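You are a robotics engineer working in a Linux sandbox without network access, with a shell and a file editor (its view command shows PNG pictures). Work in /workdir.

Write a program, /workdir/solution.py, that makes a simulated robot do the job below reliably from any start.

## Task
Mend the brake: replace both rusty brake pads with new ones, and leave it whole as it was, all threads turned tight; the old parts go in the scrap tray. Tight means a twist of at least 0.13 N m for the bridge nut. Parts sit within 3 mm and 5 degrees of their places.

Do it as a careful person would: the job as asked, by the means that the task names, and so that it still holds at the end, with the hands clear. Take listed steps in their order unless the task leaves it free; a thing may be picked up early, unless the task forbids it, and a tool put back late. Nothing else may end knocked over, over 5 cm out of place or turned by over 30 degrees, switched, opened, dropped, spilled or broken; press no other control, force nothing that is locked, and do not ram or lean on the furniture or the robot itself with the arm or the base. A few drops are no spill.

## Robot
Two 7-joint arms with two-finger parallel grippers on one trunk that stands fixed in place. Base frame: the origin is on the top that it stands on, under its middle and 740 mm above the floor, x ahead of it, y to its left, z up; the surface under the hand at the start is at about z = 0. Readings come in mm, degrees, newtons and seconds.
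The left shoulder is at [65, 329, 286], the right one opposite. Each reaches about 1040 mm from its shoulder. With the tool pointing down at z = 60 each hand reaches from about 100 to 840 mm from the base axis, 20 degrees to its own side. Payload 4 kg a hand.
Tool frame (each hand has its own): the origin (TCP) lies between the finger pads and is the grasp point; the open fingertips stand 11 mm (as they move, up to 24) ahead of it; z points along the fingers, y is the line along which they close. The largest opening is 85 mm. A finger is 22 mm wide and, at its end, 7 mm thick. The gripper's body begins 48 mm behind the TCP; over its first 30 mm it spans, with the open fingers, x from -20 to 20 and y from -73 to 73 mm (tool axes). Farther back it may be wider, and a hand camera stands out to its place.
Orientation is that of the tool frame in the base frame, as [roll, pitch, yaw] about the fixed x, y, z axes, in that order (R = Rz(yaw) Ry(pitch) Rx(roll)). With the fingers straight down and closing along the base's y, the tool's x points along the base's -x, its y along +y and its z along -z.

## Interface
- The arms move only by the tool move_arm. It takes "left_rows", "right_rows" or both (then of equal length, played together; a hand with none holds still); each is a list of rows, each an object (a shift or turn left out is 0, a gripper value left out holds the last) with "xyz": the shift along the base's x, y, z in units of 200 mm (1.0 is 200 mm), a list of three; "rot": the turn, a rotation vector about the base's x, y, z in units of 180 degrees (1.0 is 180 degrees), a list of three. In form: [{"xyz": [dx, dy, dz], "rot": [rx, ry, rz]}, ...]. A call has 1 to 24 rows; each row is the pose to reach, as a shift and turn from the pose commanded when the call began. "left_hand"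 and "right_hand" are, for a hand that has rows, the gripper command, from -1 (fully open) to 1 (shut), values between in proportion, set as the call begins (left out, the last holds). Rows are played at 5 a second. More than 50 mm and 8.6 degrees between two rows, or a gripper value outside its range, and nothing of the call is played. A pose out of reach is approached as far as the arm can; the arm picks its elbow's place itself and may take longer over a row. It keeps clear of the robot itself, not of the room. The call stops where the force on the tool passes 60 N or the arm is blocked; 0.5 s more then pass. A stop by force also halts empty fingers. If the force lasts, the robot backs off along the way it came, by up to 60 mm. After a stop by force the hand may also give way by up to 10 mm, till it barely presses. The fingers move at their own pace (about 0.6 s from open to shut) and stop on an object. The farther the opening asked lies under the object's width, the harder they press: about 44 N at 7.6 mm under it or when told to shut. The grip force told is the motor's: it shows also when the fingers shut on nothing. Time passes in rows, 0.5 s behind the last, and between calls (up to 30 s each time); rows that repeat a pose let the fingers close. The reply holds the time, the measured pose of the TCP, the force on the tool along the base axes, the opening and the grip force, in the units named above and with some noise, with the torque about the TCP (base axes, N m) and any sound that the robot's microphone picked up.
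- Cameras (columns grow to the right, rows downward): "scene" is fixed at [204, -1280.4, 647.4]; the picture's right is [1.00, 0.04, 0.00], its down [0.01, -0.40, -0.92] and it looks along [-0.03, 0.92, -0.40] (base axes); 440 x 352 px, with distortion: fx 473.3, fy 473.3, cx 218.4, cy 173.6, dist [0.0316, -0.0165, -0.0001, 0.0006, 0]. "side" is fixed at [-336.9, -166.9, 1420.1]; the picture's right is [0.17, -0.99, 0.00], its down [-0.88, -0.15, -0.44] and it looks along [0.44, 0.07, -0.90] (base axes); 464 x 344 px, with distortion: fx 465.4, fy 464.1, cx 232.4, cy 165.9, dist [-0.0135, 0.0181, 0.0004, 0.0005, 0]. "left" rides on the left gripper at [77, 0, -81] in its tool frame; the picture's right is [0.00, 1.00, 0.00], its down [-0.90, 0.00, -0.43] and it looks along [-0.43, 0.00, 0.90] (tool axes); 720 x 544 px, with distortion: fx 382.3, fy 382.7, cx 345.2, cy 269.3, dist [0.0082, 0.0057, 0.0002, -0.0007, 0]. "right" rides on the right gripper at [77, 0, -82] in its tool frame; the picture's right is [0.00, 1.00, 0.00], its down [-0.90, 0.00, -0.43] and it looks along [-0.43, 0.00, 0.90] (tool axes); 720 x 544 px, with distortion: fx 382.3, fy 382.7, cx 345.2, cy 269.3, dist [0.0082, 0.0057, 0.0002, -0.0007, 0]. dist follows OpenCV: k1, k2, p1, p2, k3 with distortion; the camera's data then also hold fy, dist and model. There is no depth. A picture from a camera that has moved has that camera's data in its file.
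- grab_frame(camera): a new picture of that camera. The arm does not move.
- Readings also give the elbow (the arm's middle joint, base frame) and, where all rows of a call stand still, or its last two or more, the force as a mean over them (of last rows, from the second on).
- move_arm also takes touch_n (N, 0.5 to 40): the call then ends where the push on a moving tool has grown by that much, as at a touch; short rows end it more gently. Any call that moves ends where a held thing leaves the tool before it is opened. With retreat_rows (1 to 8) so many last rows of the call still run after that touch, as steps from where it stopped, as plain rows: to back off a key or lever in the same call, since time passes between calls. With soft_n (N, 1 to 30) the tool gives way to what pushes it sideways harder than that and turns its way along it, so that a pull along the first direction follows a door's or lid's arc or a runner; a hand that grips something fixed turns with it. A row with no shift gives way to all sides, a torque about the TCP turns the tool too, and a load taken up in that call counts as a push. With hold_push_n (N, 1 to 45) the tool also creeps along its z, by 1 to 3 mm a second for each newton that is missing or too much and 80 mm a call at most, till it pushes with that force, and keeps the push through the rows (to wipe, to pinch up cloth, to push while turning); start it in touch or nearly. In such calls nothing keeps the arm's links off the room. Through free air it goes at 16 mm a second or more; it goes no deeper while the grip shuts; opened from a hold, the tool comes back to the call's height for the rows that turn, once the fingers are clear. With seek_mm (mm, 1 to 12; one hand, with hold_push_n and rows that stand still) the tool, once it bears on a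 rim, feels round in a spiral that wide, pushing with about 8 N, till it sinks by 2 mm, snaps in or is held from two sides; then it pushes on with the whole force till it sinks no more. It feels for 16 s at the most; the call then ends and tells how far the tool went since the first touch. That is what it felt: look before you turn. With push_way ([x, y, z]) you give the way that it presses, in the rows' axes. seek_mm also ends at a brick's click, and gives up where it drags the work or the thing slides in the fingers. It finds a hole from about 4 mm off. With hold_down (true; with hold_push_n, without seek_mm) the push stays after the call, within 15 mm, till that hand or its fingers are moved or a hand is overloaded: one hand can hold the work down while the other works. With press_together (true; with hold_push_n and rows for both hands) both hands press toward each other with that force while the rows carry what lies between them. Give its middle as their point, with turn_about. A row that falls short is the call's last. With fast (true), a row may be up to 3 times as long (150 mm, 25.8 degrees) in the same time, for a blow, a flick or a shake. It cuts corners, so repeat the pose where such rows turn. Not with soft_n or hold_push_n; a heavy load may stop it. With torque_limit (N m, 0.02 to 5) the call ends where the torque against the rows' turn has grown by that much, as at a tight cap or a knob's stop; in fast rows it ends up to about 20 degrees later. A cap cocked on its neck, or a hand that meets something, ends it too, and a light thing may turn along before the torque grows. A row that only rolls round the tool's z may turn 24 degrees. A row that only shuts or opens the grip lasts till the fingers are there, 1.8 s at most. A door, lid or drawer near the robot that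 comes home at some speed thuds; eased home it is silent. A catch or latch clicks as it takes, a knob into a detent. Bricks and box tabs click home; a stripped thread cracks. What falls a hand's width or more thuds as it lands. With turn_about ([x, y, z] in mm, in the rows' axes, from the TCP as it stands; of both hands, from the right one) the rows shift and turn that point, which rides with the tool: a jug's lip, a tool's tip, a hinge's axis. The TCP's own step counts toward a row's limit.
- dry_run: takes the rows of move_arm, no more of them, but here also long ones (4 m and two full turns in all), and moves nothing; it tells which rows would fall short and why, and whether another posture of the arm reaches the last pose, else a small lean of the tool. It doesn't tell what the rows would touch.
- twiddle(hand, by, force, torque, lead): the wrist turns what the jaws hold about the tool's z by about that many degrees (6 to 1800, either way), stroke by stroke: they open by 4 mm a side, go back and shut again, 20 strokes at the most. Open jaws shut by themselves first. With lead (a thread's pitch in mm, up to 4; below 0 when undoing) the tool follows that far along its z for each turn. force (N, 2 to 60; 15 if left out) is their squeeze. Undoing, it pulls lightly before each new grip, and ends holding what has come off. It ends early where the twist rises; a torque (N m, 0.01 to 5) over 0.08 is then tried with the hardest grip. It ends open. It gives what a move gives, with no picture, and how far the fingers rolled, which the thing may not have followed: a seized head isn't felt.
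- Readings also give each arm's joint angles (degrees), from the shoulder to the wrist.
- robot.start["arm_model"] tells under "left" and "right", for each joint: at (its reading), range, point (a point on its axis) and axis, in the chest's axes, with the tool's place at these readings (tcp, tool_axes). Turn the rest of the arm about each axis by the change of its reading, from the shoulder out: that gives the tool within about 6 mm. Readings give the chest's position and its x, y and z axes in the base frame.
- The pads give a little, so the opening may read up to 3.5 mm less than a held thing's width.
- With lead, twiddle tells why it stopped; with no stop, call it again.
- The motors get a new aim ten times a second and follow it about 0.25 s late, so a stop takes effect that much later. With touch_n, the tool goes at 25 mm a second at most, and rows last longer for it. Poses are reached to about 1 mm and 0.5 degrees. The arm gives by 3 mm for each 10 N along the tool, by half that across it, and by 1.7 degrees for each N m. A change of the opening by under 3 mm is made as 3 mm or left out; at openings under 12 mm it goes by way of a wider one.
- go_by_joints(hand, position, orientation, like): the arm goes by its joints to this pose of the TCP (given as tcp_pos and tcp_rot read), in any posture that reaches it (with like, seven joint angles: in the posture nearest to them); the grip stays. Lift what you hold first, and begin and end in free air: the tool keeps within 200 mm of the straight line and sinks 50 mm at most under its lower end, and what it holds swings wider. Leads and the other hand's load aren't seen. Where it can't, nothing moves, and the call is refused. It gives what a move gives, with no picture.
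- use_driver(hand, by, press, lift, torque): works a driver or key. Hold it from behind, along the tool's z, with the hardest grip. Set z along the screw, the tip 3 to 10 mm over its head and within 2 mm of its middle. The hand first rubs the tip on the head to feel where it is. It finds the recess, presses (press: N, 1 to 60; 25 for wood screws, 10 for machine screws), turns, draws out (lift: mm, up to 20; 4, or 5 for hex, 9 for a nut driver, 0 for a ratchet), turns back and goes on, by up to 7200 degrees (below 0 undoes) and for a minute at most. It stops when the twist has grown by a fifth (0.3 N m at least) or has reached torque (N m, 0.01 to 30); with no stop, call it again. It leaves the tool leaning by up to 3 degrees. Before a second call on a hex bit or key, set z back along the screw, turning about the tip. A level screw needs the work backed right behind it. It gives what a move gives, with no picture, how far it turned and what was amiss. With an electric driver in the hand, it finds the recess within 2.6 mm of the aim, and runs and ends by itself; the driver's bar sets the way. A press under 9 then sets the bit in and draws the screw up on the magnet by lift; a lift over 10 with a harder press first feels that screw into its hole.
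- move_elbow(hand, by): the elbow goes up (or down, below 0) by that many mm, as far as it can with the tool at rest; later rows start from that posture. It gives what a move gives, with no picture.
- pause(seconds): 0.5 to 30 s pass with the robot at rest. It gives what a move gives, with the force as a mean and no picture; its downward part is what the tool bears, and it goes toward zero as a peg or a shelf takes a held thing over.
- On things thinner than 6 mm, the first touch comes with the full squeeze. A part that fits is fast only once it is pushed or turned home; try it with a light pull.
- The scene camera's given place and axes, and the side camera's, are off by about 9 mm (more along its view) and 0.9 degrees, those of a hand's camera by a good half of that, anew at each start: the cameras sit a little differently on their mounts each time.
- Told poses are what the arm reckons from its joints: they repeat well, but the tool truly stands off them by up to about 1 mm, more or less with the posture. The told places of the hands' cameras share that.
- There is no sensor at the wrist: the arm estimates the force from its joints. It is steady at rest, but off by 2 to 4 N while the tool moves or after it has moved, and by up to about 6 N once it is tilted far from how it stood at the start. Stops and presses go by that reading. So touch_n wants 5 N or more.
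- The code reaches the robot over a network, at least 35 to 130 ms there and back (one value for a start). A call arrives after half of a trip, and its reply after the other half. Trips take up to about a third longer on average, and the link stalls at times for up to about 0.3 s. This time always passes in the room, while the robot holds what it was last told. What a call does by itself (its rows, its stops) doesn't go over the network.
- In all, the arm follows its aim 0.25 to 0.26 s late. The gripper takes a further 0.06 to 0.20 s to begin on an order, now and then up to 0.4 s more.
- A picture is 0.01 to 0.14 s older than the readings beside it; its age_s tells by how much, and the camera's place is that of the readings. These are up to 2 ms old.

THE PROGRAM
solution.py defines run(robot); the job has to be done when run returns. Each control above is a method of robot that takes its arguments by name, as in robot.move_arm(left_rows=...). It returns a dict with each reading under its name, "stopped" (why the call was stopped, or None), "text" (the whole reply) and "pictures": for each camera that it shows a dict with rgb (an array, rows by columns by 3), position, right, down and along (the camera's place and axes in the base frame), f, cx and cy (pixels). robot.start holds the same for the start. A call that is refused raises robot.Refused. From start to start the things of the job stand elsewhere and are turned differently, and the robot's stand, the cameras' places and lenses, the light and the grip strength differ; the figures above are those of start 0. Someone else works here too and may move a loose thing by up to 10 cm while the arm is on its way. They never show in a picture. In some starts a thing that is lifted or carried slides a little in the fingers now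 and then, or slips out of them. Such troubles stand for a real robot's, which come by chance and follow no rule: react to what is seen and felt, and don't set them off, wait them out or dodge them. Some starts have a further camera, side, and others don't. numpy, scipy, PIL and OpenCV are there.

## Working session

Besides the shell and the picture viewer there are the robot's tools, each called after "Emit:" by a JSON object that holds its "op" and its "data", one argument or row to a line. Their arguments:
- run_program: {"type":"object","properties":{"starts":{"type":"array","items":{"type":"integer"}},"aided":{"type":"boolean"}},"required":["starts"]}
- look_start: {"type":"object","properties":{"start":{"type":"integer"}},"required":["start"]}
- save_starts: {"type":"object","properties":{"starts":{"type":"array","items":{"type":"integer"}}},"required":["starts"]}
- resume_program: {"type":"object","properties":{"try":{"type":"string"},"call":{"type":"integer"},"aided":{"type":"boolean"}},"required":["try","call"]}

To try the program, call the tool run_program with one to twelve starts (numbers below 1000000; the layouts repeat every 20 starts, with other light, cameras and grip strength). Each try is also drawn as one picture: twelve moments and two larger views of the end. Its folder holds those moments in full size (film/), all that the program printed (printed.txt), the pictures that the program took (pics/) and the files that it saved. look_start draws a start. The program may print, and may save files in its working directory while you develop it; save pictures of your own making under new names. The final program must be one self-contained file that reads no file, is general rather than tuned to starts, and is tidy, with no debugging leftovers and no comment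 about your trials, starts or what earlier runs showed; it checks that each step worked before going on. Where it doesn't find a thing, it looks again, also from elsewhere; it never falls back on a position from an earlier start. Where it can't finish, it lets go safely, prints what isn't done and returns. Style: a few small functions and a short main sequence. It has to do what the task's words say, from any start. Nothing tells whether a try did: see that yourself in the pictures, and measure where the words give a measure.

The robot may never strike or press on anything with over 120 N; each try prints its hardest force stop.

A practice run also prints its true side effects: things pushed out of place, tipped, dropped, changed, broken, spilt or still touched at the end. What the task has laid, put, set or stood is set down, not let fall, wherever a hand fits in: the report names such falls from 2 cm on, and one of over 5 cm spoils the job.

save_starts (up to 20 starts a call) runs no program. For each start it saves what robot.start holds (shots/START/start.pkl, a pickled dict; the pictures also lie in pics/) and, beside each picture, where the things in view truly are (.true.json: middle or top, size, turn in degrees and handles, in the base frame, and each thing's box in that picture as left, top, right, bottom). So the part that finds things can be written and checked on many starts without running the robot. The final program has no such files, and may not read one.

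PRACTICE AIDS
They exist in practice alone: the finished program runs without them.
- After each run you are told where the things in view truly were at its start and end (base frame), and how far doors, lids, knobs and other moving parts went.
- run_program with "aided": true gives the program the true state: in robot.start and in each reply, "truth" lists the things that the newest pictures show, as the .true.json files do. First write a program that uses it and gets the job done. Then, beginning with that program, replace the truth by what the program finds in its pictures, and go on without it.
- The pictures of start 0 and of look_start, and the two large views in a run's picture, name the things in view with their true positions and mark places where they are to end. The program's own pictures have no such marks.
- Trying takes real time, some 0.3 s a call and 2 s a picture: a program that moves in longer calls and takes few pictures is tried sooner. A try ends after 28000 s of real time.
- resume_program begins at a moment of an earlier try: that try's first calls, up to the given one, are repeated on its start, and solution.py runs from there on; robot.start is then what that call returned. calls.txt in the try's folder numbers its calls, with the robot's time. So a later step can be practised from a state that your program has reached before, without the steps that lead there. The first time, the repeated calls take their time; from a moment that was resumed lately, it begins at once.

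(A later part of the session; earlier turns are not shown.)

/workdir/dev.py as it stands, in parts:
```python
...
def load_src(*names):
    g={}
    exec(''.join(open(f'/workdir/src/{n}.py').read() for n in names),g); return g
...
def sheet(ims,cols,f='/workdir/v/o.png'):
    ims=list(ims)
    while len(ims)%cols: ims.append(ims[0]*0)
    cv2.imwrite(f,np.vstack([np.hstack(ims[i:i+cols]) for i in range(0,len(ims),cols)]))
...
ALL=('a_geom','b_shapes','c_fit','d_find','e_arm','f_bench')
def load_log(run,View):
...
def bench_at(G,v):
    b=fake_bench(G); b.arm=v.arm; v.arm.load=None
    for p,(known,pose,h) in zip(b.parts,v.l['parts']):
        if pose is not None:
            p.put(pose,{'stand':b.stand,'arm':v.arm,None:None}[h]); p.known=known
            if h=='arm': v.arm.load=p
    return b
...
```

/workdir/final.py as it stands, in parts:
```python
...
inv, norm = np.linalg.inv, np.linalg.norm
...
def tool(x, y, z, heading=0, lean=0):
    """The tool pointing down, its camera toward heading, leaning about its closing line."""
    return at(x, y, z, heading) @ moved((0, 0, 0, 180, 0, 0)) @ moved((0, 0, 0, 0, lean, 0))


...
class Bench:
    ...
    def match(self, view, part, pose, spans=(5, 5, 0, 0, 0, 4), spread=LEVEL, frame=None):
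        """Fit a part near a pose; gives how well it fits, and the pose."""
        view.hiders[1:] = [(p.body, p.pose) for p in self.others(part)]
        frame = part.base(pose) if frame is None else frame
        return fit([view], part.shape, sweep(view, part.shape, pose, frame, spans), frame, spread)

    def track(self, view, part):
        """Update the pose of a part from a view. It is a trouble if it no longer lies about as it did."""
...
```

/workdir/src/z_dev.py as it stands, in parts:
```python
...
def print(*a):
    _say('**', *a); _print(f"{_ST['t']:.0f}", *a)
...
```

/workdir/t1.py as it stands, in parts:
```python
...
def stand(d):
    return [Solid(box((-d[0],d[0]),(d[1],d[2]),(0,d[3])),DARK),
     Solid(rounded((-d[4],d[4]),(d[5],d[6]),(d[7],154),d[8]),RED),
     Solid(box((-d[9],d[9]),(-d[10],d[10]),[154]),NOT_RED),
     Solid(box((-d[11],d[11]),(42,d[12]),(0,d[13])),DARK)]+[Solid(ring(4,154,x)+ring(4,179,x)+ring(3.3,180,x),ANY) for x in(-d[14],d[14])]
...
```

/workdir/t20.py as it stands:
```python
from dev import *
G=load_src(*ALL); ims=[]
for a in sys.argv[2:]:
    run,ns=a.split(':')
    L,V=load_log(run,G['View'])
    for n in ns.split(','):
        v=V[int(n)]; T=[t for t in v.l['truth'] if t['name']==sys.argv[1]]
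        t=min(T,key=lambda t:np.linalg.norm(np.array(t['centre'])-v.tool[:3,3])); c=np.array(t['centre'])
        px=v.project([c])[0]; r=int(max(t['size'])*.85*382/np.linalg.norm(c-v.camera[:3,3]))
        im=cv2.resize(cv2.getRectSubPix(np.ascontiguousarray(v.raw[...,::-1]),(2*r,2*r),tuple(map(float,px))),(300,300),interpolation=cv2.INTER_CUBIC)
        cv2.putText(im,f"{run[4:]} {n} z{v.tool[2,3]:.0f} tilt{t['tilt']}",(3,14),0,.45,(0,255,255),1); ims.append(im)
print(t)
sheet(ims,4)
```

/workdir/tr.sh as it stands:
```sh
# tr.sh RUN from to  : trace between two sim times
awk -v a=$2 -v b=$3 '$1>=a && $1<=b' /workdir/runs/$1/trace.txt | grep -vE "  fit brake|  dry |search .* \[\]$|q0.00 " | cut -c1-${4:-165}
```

View /workdir/v/o.png

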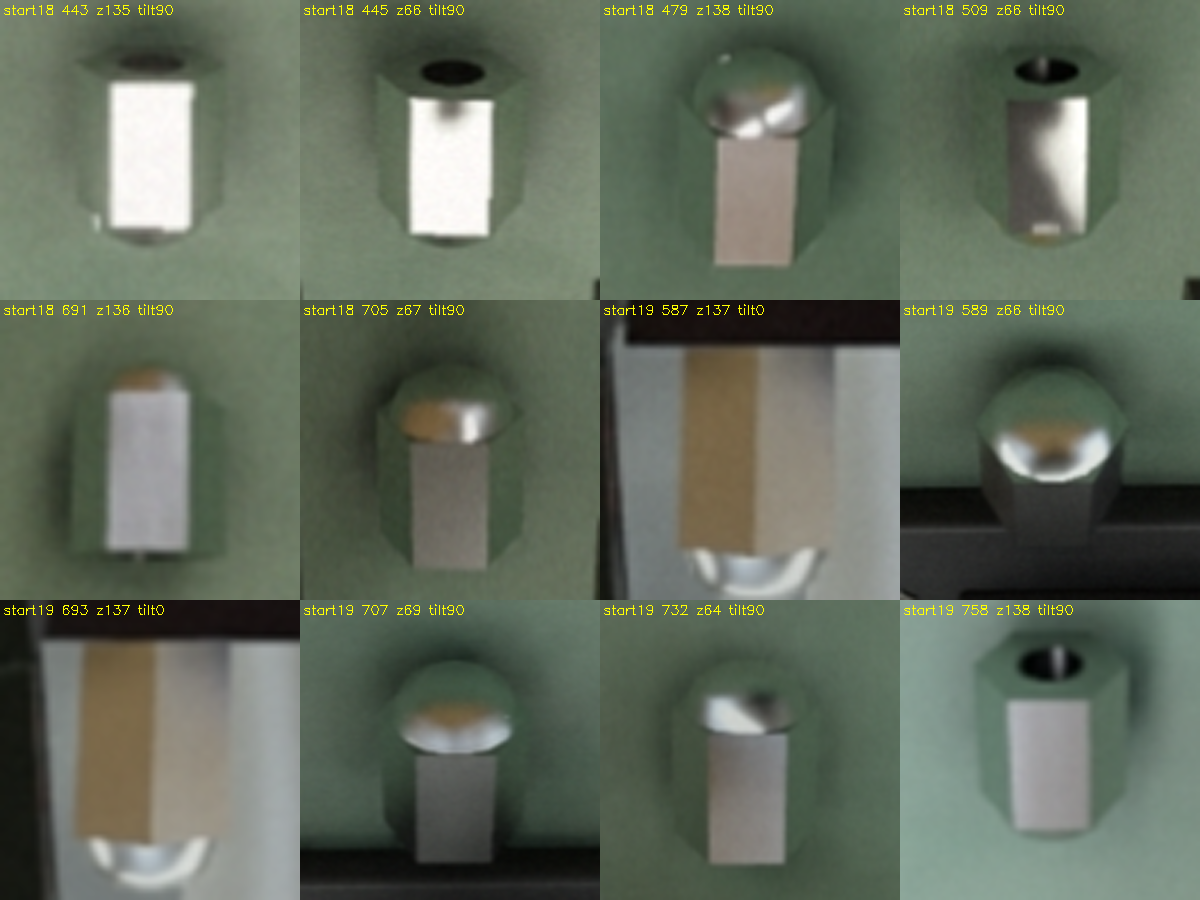

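```bash
cd /workdir && sh tr.sh 018_start23 450 730 150 | grep -v "took" | awk '!/search/ || n++<6' | head -36; echo; sh tr.sh 018_start24 465 640 150 | grep -v "took" | head -24; sh tr.sh 018_start24 1060 1130 150 | grep -v "took\|search"; echo;  sh tr.sh 018_start21 405 1230 150 | grep -v "search\|took\|  load\|thud\|fit " | head -60
```

```text
455 #245   load rusty pad q0.86 [-0.4  2.6  1.2  1.3  0.1  0.1] err [-0.1  0.4  0.7] -0.1
456 #246 INJECTED DROP rusty pad [-43  12 236]
457 #247   !! heard: thud
458 #248 ** the rusty pad was dropped for the test
467 #256   search rusty pad at [-109   39  400] [(0.74, '[ 53.9 615.2 -31.4] rest1'), (0.65, '[-45.6 614.8 -30.8] rest1')]
477 #263 measure rusty pad 0.00 [-848   72    0] err [ 53.9 615.2  -4.4] 90.0
479 #269 measure rusty pad 0.24 [-806  -34    7] err [-86.  571.5 -31. ] rest2
488 #274   search rusty pad at [230  -1 400] [(0.28, '[ -0.2 -32.6 149. ] -15.2 TILT 90'), (0.25, '[  2.4 -22.2 149.2] 165.1 TILT 90')]
493 #277   search rusty pad at [-169   80  400] [(0.58, '[ -2.5  -0.6 -31. ] rest1 TILT 90'), (0.57, '[ -1.5   0.2 -31. ] rest1 TILT 90')]
496 #280   search rusty pad at [  0   0 400] [(0.57, '[130.6 422.1  -5.4] -90.1'), (0.39, '[173. 501. -31.] rest1')]
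500 #283   search rusty pad at [ -1 220 400] [(0.74, '[404.2 440.6  -4.4] -28.5'), (0.73, '[393.4 449.2  -4.2] 159.3')]
507 #289 measure rusty pad 0.39 [-722  447    0] err [426.8 481.7  -4. ] -12.6
513 #295 measure rusty pad 0.44 [-832  456    7] err [431.6 557.5 -31. ] rest1
520 #301 measure rusty pad 0.00 [-70  20   0] err [ 6.6 18.9 -3.9] -175.0 TILT 90
527 #307   search rusty pad at [-249  220  401] [(0.76, '[278.5 503.4  -4. ] -7.1'), (0.57, '[262.4 503.5  -4.6] 179.7')]
533 #322 measure rusty pad 0.29 [-770  310    0] err [290.8 531.7  -4. ] 0.2
562 #341 measure rusty pad 0.00 [-88   9   0] err [-3.5 37.1 -3.9] -175.0 TILT 90
582 #361 measure rusty pad 0.29 [-738  285    0] err [265.5 500.9  -4. ] -90.5
587 #367 measure rusty pad 0.00 [-681  266    0] err [245.  443.8  -3.8] 90.0
623 #385 calibrated right [ 82.51   2.88 -84.52 -19.73 -19.91  88.36] err [-0.5 -0.   0. ] 0.4
638 #400 measure rusty pad 0.52 [-64  17   8] err [ 2.2 12.5  3.5] -87.6 TILT 90
672 #429 measure rusty pad 0.00 [ 699 -127    0] err [-150.7 -748.7   -4. ] -175.0 TILT 90
692 #458 measure rusty pad 0.63 [-57  17   8] err [2.6 5.7 3.5] -87.6 TILT 90
712 #470 choose right rusty pad w5 rest0>0 lean 30>30 twist 33 18 [  0  12 111] [-302   31    4] cpu 60
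720 #478 ** the fingers did not shut squarely on the rusty pad

472 #259 INJECTED DROP rusty pad [  0 -13 234]
474 #261 ** the rusty pad was dropped for the test
484 #267 choose left rusty pad w5 rest0>0 lean 0>0 twist 17 22 [  0 -12 111] [-234   35    4] cpu 21
493 #275 ** the fingers did not shut squarely on the rusty pad
507 #284   search rusty pad at [  1 -13 399] [(0.91, '[-625.2  334.6 -147. ] 5.7 TILT 30'), (0.83, '[-10.4  -7.8  16. ] rest2 TILT 2')]
515 #292 measure rusty pad 0.45 [-757 -161    0] err [-654.2  407.4 -147. ] 87.2 TILT 30
523 #301 measure rusty pad 0.54 [-30  27 161] err [-4.4 -1.8 16. ] rest2 TILT 2
529 #307 measure rusty pad 0.60 [-82  12 161] err [-33.6  27.4 -20. ] rest1 TILT 30
534 #310   search rusty pad at [ 92  54 400] [(0.74, '[ 248.5  356.8 -138.3] rest2 TILT 2'), (0.72, '[ -6.6 -15.2   8.1] 0.8 TILT 30')]
539 #316 measure rusty pad 0.00 [-74 441  -1] err [ 248.5  356.8 -111.3] -135.0 TILT 2
545 #322 measure rusty pad 0.64 [-83  -2 161] err [-38.1  22.2 -20. ] rest1 TILT 30
549 #325   search rusty pad at [-169   80  400] [(0.97, '[-585.8  359.3 -147.3] 12.4 TILT 30'), (0.73, '[-261.6  685.  -109.7] 156.3 TILT 2')]
559 #332 measure rusty pad 0.00 [-675 -147   -1] err [-585.8  359.3 -147.3] 40.0 TILT 30
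561 #334   !! the left upper arm leant on something, up to 38 N | stops so far: 1 | stopped in row 8 (left hand): the arm was blocked (upper arm on so
561 #334 ** the left arm did not get to [100. 623. 290.]
562 #335   !! the left upper arm leant on something, up to 10 N | stops so far: 1
563 #336   !! stops so far: 1
564 #337   !! the left upper arm leant on something, up to 33 N | stops so far: 2 | stopped in row 2 (left hand): the arm was blocked (upper arm on so
568 #338   !! the left upper arm leant on something, up to 6 N | stops so far: 2
568 #339   !! stops so far: 2
571 #341   !! stops so far: 2
571 #342   search rusty pad at [  0 -13 399] [(0.87, '[-13.4  -5.8  16.3] rest2 TILT 2'), (0.79, '[ -6.3 -14.7   6.8] 0.2 TILT 30')]
574 #344   !! stops so far: 2
575 #347   !! stops so far: 2
1061 #767   !! hardest press of base, trunk or arm so far: 51 N | stops so far: 3
1062 #770   !! hardest press of base, trunk or arm so far: 51 N | stops so far: 3
1062 #771 measure rusty pad 0.64 [ -1   3 154] err [-0.6 -7.8  7. ] 150.4 TILT 30
1068 #772   !! hardest press of base, trunk or arm so far: 51 N | stops so far: 3
1073 #773   !! hardest press of base, trunk or arm so far: 51 N | stops so far: 3
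1079 #774   !! hardest press of base, trunk or arm so far: 51 N | stops so far: 3
1080 #775   !! hardest press of base, trunk or arm so far: 51 N | stops so far: 3
1084 #776   !! hardest press of base, trunk or arm so far: 51 N | stops so far: 3
1088 #777   !! hardest press of base, trunk or arm so far: 51 N | stops so far: 3
1088 #778 choose left rusty pad w5 rest0>0 lean 0>0 twist 17 22 [  0 -12 111] [-234   35    4] cpu 149
1090 #779   !! hardest press of base, trunk or arm so far: 51 N | stops so far: 3
1091 #781   !! hardest press of base, trunk or arm so far: 51 N | stops so far: 3
1093 #783   !! hardest press of base, trunk or arm so far: 51 N | stops so far: 3
1094 #784   !! hardest press of base, trunk or arm so far: 51 N | stops so far: 3
1096 #785   !! hardest press of base, trunk or arm so far: 51 N | stops so far: 3
1097 #786   !! hardest press of base, trunk or arm so far: 51 N | stops so far: 3
1098 #787   !! hardest press of base, trunk or arm so far: 51 N | stops so far: 3
1098 #788   !! hardest press of base, trunk or arm so far: 51 N | stops so far: 3
1098 #788 ** the left arm did not get to [ 305. -118.  182.]
1100 #789   !! hardest press of base, trunk or arm so far: 51 N | stops so far: 3
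1100 #790 MOVED brake stand [323.0, -99.0, 90.0] [329.0, -90.0, 90.0] -46.0
1106 #790   !! hardest press of base, trunk or arm so far: 51 N | stops so far: 3
1107 #791   !! hardest press of base, trunk or arm so far: 51 N | stops so far: 3
1108 #792   !! hardest press of base, trunk or arm so far: 51 N | stops so far: 3
1110 #793   !! hardest press of base, trunk or arm so far: 51 N | stops so far: 3
1114 #794   !! hardest press of base, trunk or arm so far: 51 N | stops so far: 3
1114 #795 choose left rusty pad w5 rest0>0 lean 0>0 twist 17 22 [  0 -12 111] [-234   35    4] cpu 152
1117 #796   !! hardest press of base, trunk or arm so far: 51 N | stops so far: 3
1119 #798   !! hardest press of base, trunk or arm so far: 51 N | stops so far: 3
1120 #800   !! hardest press of base, trunk or arm so far: 51 N | stops so far: 3
1122 #801   !! hardest press of base, trunk or arm so far: 51 N | stops so far: 3
1124 #802   !! hardest press of base, trunk or arm so far: 51 N | stops so far: 3
1124 #803   !! hardest press of base, trunk or arm so far: 51 N | stops so far: 3
1124 #804 MOVED brake stand [329.0, -90.0, 90.0] [334.0, -83.0, 90.0] -46.0
1125 #804   !! hardest press of base, trunk or arm so far: 51 N | stops so far: 3
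1126 #805   !! hardest press of base, trunk or arm so far: 51 N | stops so far: 3
1126 #805 ** the fingers did not shut squarely on the rusty pad
1128 #806   !! hardest press of base, trunk or arm so far: 51 N | stops so far: 3

407 #216 INJECTED DROP clip [ -1   0 236]
410 #218 ** the clip was dropped for the test
422 #227 choose left clip w20 rest0>0 lean 0>0 twist -14 -54 [  0   0 154] [-100  270    0] cpu 15
439 #239 INJECTED DROP clip [-83 224 235]
443 #241 ** the clip was dropped for the test
460 #255 measure clip 1.84 [-104  277    4] err [-0.5  0.4  3.8] 0.0
460 #255 ===== scrap rusty pad cpu 20
468 #258 choose left rusty pad w24 rest0>0 lean 15>15 twist 71 45 [  0 -12 111] [-234   33    4] cpu 22
491 #277 ===== scrap rusty pad cpu 24
499 #280 choose left rusty pad w24 rest0>0 lean 30>30 twist 58 24 [  0  12 111] [-306   33    4] cpu 26
524 #299 ** the rusty pad does not lie as it did
535 #303 ===== mount new pad cpu 28
537 #305 choose left new pad w5 rest0>0 lean 15>15 twist -40 -11 [233  76   8] [  0 -12 111] cpu 29
564 #324 inserted new pad 111.3 [-0.4  0.7  1.8]
566 #327   sits new pad True [0.79, 0.62, 0.76] err [0.2 1.7 0.2] -0.2
566 #327 ===== mount new pad cpu 31
572 #330 choose left new pad w5 rest0>0 lean 15>15 twist 136 -11 [253 131   8] [  0  12 111] cpu 32
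586 #340 INJECTED DROP new pad [254 131 115]
590 #342 ** the new pad was dropped for the test
610 #356 measure new pad 1.01 [255 130  22] err [-1.1 -2.1  7. ] 0.4 TILT 18
665 #390 calibrated right [ 76.93  -1.69 -79.89 -20.47 -20.35  88.28] err [ 0.1 -0.6  0. ] 0.3
665 #405 choose right new pad w5 rest0>0 lean 30>30 twist 43 110 [255 128  22] [-269  252    0] cpu 37
684 #417 INJECTED DROP new pad [178 148 235]
686 #419 ** the new pad was dropped for the test
705 #439 measure new pad 1.90 [-154  203    7] err [-0.1 -0.5  0. ] rest2 TILT 90
728 #448 choose left new pad w24 rest2>0 lean 0>90 twist -80 -114 [-154  203    7] [-270  290    0] cpu 41
743 #458 INJECTED DROP new pad [-155  205  116]
746 #460 ** the new pad was dropped for the test
764 #474 measure new pad 1.72 [-138   77   11] err [-0.1  0.8  1.2] rest1 TILT 76
786 #483 choose right new pad w24 rest1>1 lean 32>20 twist 35 57 [-138   77   11] [-289  223    7] cpu 44
819 #507 choose right new pad w24 rest1>0 lean 20>70 twist -103 50 [-290  221    7] [-350  230    0] cpu 48
851 #526 ** the right arm did not get to [378. 211. 100.]
890 #536 choose left new pad w5 rest0>0 lean 1>0 twist 15 -13 [-352  230   -2] [  0  12 111] cpu 52
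915 #555 inserted new pad 111.4 [ 0.2 -0.5  3.2]
917 #558   sits new pad True [0.86, 0.59, 0.65] err [0.4 1.1 0.2] -0.2
917 #558 ===== mount clip cpu 54
922 #561 choose left clip w20 rest0>0 lean 1>0 twist -64 -14 [-105  277    4] [  0   0 154] cpu 54
926 #565 ** the clip does not lie as it did
951 #579 measure clip 1.86 [-105  276    0] err [-1.   0.4  0. ] -0.1
956 #582 choose left clip w20 rest0>0 lean 0>0 twist -64 -14 [-105  276    0] [  0   0 154] cpu 58
984 #601 inserted clip 154.9 [-0.7 -0.9  1.6]
986 #604   sits clip True [0.92, 0.45, 0.43] err [ 0.3  1.2 -0.3] 0.1
986 #604 ===== mount bridge cpu 63
990 #607 choose left bridge w22 rest0>0 lean 0>0 twist -51 -12 [-188  181    0] [  0   0 156] cpu 63
994 #609 ** the bridge does not lie as it did
1007 #615 choose left bridge w22 rest0>0 lean 0>0 twist -49 -12 [-238  174    0] [  0   0 156] cpu 63
1020 #625 INJECTED DROP bridge [-237  174  152]
1022 #627 ** the bridge was dropped for the test
1038 #641 measure bridge 1.54 [-245  174   18] err [0.5 0.4 6.3] rest1 TILT 90
1043 #646 choose left bridge w12 rest1>1 lean 1>40 twist -82 -16 [-245  174   18] [-150  208    8] cpu 66
1064 #660   !! stopped in row 1 (left hand): the held thing left the tool; 
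1064 #660 ** the bridge slipped out of the fingers
1087 #674 measure bridge 1.36 [-147  239   11] err [0.  0.5 0. ] rest1 TILT 90
1106 #683 choose right bridge w12 rest1>1 lean 0>40 twist 47 7 [-147  239   11] [-230  178    8] cpu 69
1147 #712 measure bridge 1.47 [-231  181    0] err [ 0. -0. -0.] 0.4 TILT 180
1166 #719 choose left bridge w22 rest0>0 lean 0>0 twist -56 -12 [-231  181    0] [  0   0 156] cpu 71
1179 #729 INJECTED DROP bridge [-232  180  152]
1182 #731 ** the bridge was dropped for the test
1197 #745 measure bridge 1.53 [-232  181    0] err [ 0.3 -0.3 -0. ] -0.2 TILT 180
1202 #748 choose left bridge w22 rest0>0 lean 0>0 twist -68 -12 [-232  181    0] [  0   0 156] cpu 74
```

```bash
cd /workdir && cat slips.py | head -40; python3 slips.py 2>&1 | tail -50
```

```text
import pickle,sys,glob,numpy as np
np.set_printoptions(precision=1,suppress=True,linewidth=220)
for run in sys.argv[1:]:
    L=pickle.load(open(f'runs/{run}/log.pkl','rb')); E=[e for e in L['events'] if 'left_tcp_pos' in e['r']]
    for i,e in enumerate(E):
        if 'left the tool' in (e['r']['stopped'] or ''):
            side='right' if 'right_rows' in e['kw'] else 'left'
            print('==',run)
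            for f in E[i-2:i+1]:
                r=f['r']; rows=f['kw'].get(side+'_rows'); print(' ',f['n'],r['t'],rows and (rows[0],np.array(rows[1]['xyz'])*200),np.array(r[side+'_tcp_pos']),'F',np.array(r[side+'_force']),'w',r[side+'_gripper_width'],(r['stopped'] or '')[:70])
```

```bash
cd /workdir && cat > slips2.py <<'E'
import pickle,sys,glob,numpy as np,os
np.set_printoptions(precision=0,suppress=True,linewidth=220)
tot=0
for f in sorted(glob.glob('runs/01[1-9]*/log.pkl')+glob.glob('runs/0[2-9]*/log.pkl')):
    run=f.split('/')[1]
    if len(sys.argv)>1 and run<sys.argv[1]: continue
    L=pickle.load(open(f,'rb'))
    if not isinstance(L,dict): continue
    E=[e for e in L['events'] if 'left_tcp_pos' in e['r']]; tot+=1
    for i,e in enumerate(E):
        if 'left the tool' in (e['r']['stopped'] or ''):
            side='right' if 'right_rows' in e['kw'] else 'left'
            j=max(k for k in range(i) if E[k]['kw'].get(side+'_hand',0)>.9); P=np.array([x['r'][side+'_tcp_pos'] for x in E[j:i+1]])
            way=np.linalg.norm(np.diff(P,axis=0),axis=1).sum(); w=E[j]['r'][side+'_gripper_width']
            T0=[v for v in L['views'] if v['n']<E[j]['n'] and v['truth']]; T1=[v for v in L['views'] if v['n']>e['n'] and v['truth']]
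            out=''
            if T0:
                ok=lambda t:t['name'] in('bridge nut','black caliper bridge','pad retainer clip','rusty brake pad','new brake pad')
                t0=min((t for t in T0[-1]['truth'] if ok(t)),key=lambda t:np.linalg.norm(np.array(t['centre'])+(0,0,t['size'][2]/2)-P[0])+40*(abs(min(t['size'][:2])-w)>3 and 'pad' not in t['name'].split()[-1]))
                old=[t['centre'] for v in T0[-8:] for t in v['truth'] if t['name']==t0['name'] and np.linalg.norm(np.subtract(t['centre'],t0['centre']))>8]
                S=[t for v in T0 for t in v['truth'] if t['name']=='brake stand'][-1]; a=np.radians(S['yaw']); R=np.array([[np.cos(a),np.sin(a),0],[-np.sin(a),np.cos(a),0],[0,0,1]])
                rel=lambda p:R@(np.array(p)-[*S['centre'][:2],0])+(0,5,0)
                new=[t for v in T1[:4] for t in v['truth'] if t['name']==t0['name'] and all(np.linalg.norm(np.subtract(t['centre'],o))>3 for o in old)]
                out=f"{t0['name'][-12:]:12} from {rel(P[0])} at {rel(P[-1])} -> "+(f"{rel(new[0]['centre'])} tilt {new[0]['tilt']}" if new else '?')
            print(run,f"{e['r']['t']:.0f} way {way:.0f} dt {e['r']['t']-E[j]['r']['t']:.1f} w{w:.0f}",out)
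print(tot)
E
python3 slips2.py
```

```text
013_start4 291 way 33 dt 1.8 w22 etainer clip from [-27.  -0. 182.] at [-27.   0. 216.] -> [ -0.  -1. 164.] tilt 0
013_start6 255 way 218 dt 9.4 w17 bridge nut   from [ 47.   1. 203.] at [-99. 133. 233.] -> [-68. 102.  12.] tilt 0
013_start6 282 way 195 dt 3.6 w22 etainer clip from [-27.   1. 183.] at [-98. 140. 232.] -> [ -0.   1. 164.] tilt 0
013_start7 320 way 38 dt 2.0 w20 etainer clip from [-73.   1. 179.] at [-74.   1. 217.] -> [ -1.   1. 164.] tilt 0
013_start8 311 way 28 dt 1.6 w20 ty brake pad from [-74.   0. 179.] at [-75.  -0. 206.] -> [ -1. -11. 145.] tilt 0
014_start13 348 way 91 dt 10.4 w17 bridge nut   from [ 47.  -1. 203.] at [-13.  34. 233.] -> [ 27.  40. 163.] tilt 90
014_start13 423 way 305 dt 4.9 w20 etainer clip from [-74.  -0. 179.] at [-131.  161.  133.] -> [-221.  172.   10.] tilt 90
015_start12 406 way 31 dt 1.7 w5 ty brake pad from [  3. -17. 184.] at [  3. -18. 215.] -> [ -0. -12. 145.] tilt 0
016_start12 405 way 43 dt 2.4 w5 ty brake pad from [  3. -16. 184.] at [  3. -17. 227.] -> [  1. -12. 145.] tilt 0
016_start13 417 way 124 dt 4.3 w5 ty brake pad from [ -0. -16. 182.] at [ -0. -16. 306.] -> [ -6. -34. 161.] tilt 90
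016_start13 472 way 28 dt 1.7 w24 ty brake pad from [-16. -61. 182.] at [-16. -61. 210.] -> [ -7. -36. 161.] tilt 90
016_start19 896 way 26 dt 1.7 w20 etainer clip from [-155.  321.   25.] at [-155.  321.   51.] -> ?
016_start6 424 way 25 dt 1.5 w24 ty brake pad from [ -0.  22. 185.] at [  0.  21. 210.] -> [  0.  12. 145.] tilt 0
018_start19 670 way 151 dt 2.8 w20 bridge nut   from [-154.  288.   26.] at [-154.  288.  178.] -> [-30. 180.  12.] tilt 0
018_start21 188 way 234 dt 12.9 w17 bridge nut   from [-48.  -1. 202.] at [-68. 171. 263.] -> [-64. 151.  12.] tilt 0
018_start21 1064 way 467 dt 10.0 w12 liper bridge from [-242.  180.   43.] at [-149.  190.   61.] -> [-148.  245.   11.] tilt 90
48
```

```bash
cd /workdir && cat > t21.py <<'E'
from dev import *
G=load_src(*ALL); ims=[]
for a in sys.argv[1:]:
    run,ns=a.split(':')
    L,V=load_log(run,G['View']); N=[l['n'] for l in L['views']]
    for n in ns.split(','):
        n=max(k for k in N if k<=int(n)); v=V[n]; im=cv2.resize(np.ascontiguousarray(v.raw[...,::-1]),(600,453),interpolation=cv2.INTER_AREA)
        cv2.putText(im,f"{run} {n} z{v.tool[2,3]:.0f}",(3,14),0,.45,(0,255,255),1); ims.append(im)
sheet(ims,2)
E
python3 t21.py 018_start24:271,301 018_start23:277,458
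```

```text
(no output)
```

View /workdir/v/o.png

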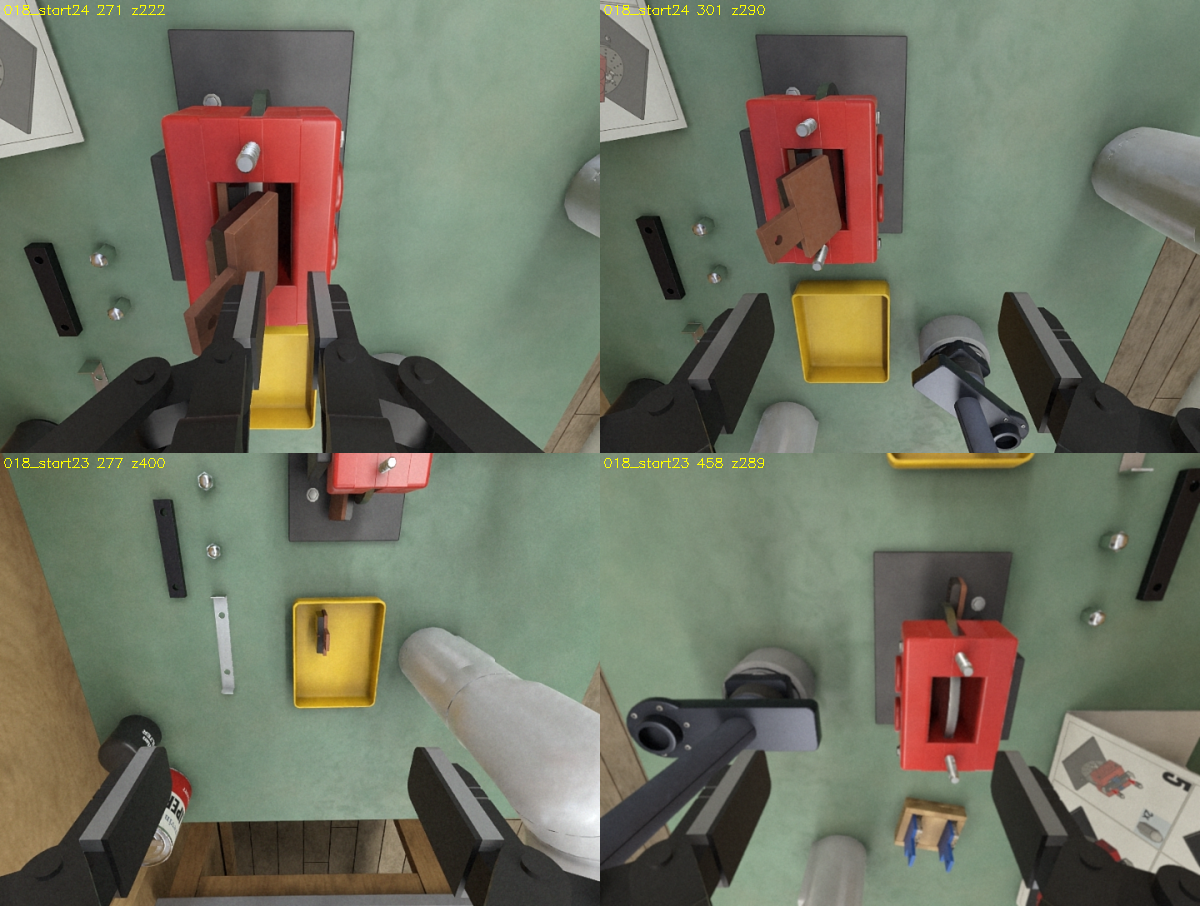

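```bash
cd /workdir && cat > t22.py <<'E'
from dev import *
import collections
G=load_src(*ALL); stats=collections.defaultdict(list); inv=np.linalg.inv
names={'bridge':'black caliper bridge','clip':'pad retainer clip','rusty pad':'rusty brake pad','new pad':'new brake pad','bridge nut':'bridge nut'}
for run in sys.argv[1:]:
    L,V=load_log(run,G['View']); k=0
    for l in L['views']:
        S=l['parts'][0][1]
        if S is None or l['tag'].startswith(('use','find')) or not 215<l['T'][2,3]<320 or G['apart'](l['T'],S)>80 or any(p[2]=='arm' for p in l['parts']): continue
        k+=1
        if k%2 and 'start24' not in run or k>60: continue
        v=V[l['n']]; b=bench_at(G,v)
        try: b.track(v,b.stand)
        except Exception: continue
        def there(name,seat,shape):
            p=G['corners'](shape); c=G['place'](b.stand.pose@seat,(p.min(0)+p.max(0))/2)
            return any(t['name']==names[name] and np.linalg.norm(c-t['centre'])<4 for t in l['truth'])
        on=lambda p:p.holder is b.stand
        cases=[(b.bridge,G['BRIDGE_SEAT'])]*(not any(map(on,b.nuts)))+[(b.clip,G['CLIP_SEAT'])]*(not on(b.bridge))
        if on(b.bridge): cases+=list(zip(b.nuts,G['NUT_SEATS']))
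        if not on(b.clip): cases+=[(p,s) for ps,qs in ((b.old_pads,b.new_pads),(b.new_pads,b.old_pads)) for p,q,s in zip(ps,qs,G['PAD_SEATS']) if not on(q)]
        for part,seat in cases:
            pose=part.pose if on(part) else b.stand.pose@seat
            q,p=b.match(v,part,pose,(1,1,0,0,0,0),(1,1,1,0,0,1)); c=G['cover'](v,part,p)
            stats[part.name,there(part.name,seat,part.shape)].append((q,c,q+c))
for k in sorted(stats): s=np.array(stats[k]); print(k,len(s),*[(n,np.percentile(s[:,i],[0,10,50,90,100])) for i,n in enumerate('qcs')])
E
python3 t22.py 018_start24 018_start23 018_start21 016_start13 016_start12 016_start6 016_start19 | sed 's/array//g'
```

```text
('bridge', False) 83 ('q', ([0.01, 0.05, 0.09, 0.27, 0.48])) ('c', ([-0.07, -0.01, -0.01,  0.04,  0.16])) ('s', ([0.01, 0.04, 0.09, 0.27, 0.48]))
('bridge', True) 10 ('q', ([0.39, 0.4 , 0.44, 0.57, 0.62])) ('c', ([-0., -0., -0.,  0.,  0.])) ('s', ([0.39, 0.4 , 0.44, 0.57, 0.62]))
('bridge nut', False) 31 ('q', ([0.07, 0.09, 0.22, 0.27, 0.42])) ('c', ([-0.12,  0.01,  0.15,  0.17,  0.17])) ('s', ([-0.03,  0.08,  0.35,  0.43,  0.53]))
('bridge nut', True) 27 ('q', ([0.  , 0.37, 0.6 , 0.74, 0.77])) ('c', ([0.  , 0.16, 0.37, 0.62, 0.64])) ('s', ([0.  , 0.68, 0.92, 1.35, 1.41]))
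('clip', False) 74 ('q', ([0.  , 0.06, 0.12, 0.21, 0.94])) ('c', ([-0.06, -0.03,  0.02,  0.16,  0.55])) ('s', ([0.04, 0.08, 0.15, 0.31, 1.49]))
('clip', True) 9 ('q', ([0.88, 0.89, 0.91, 0.92, 0.93])) ('c', ([0.  , 0.12, 0.17, 0.21, 0.26])) ('s', ([0.89, 1.02, 1.08, 1.13, 1.17]))
('new pad', False) 59 ('q', ([0.  , 0.02, 0.05, 0.44, 0.6 ])) ('c', ([-0.03,  0.  ,  0.  ,  0.  ,  0.81])) ('s', ([0.  , 0.02, 0.05, 0.44, 1.4 ]))
('new pad', True) 5 ('q', ([0.54, 0.57, 0.61, 0.85, 0.86])) ('c', ([0.56, 0.58, 0.7 , 0.73, 0.73])) ('s', ([1.17, 1.23, 1.34, 1.51, 1.58]))
('rusty pad', False) 60 ('q', ([0.  , 0.05, 0.1 , 0.44, 0.59])) ('c', ([-0.29, -0.24, -0.16,  0.  ,  0.14])) ('s', ([-0.21, -0.17, -0.04,  0.32,  0.59]))
('rusty pad', True) 75 ('q', ([0.18, 0.25, 0.37, 0.83, 0.87])) ('c', ([0.08, 0.14, 0.31, 0.74, 0.88])) ('s', ([0.35, 0.46, 0.64, 1.5 , 1.63]))
```

```bash
cd /workdir && sh tr.sh 018_start21 1140 1215 | grep "fit bridge"; sh tr.sh 018_start21 985 1015 | grep "fit bridge"; python3 t20.py "black caliper bridge" 018_start21:617,619,721,723,750,752,770,712; grep -h -A8 -i "bridge\"" shots/0/*.true.json | head -30
```

```text
1169 #721   fit bridge z137 q0.63 err [-0.7  1.2  0.1] -0.1 TILT 180
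1171 #723   fit bridge z66 q0.68 err [-0.6  1.   0.2] -0.1 TILT 180
1206 #750   fit bridge z135 q0.64 err [ 0.1 -0.   0.1] -0.3 TILT 180
1207 #752   fit bridge z66 q0.71 err [0.1 0.2 0.3] -0.3 TILT 180
994 #609   fit bridge z135 q0.68 err [ 0.5  1.  -0.1] 0.0
1010 #617   fit bridge z136 q0.66 err [0.1 0.4 0. ] -0.1
1012 #619   fit bridge z66 q0.75 err [0.3 0.8 0.3] -0.0
{'name': 'black caliper bridge', 'centre': [330.0, 131.0, 6.0], 'size': [124.0, 22.0, 12.0], 'yaw': -90.0, 'tilt': 180, 'foot_top_z': [0.0, 12.0]}grep: shots/0/*.true.json: No such file or directory
```

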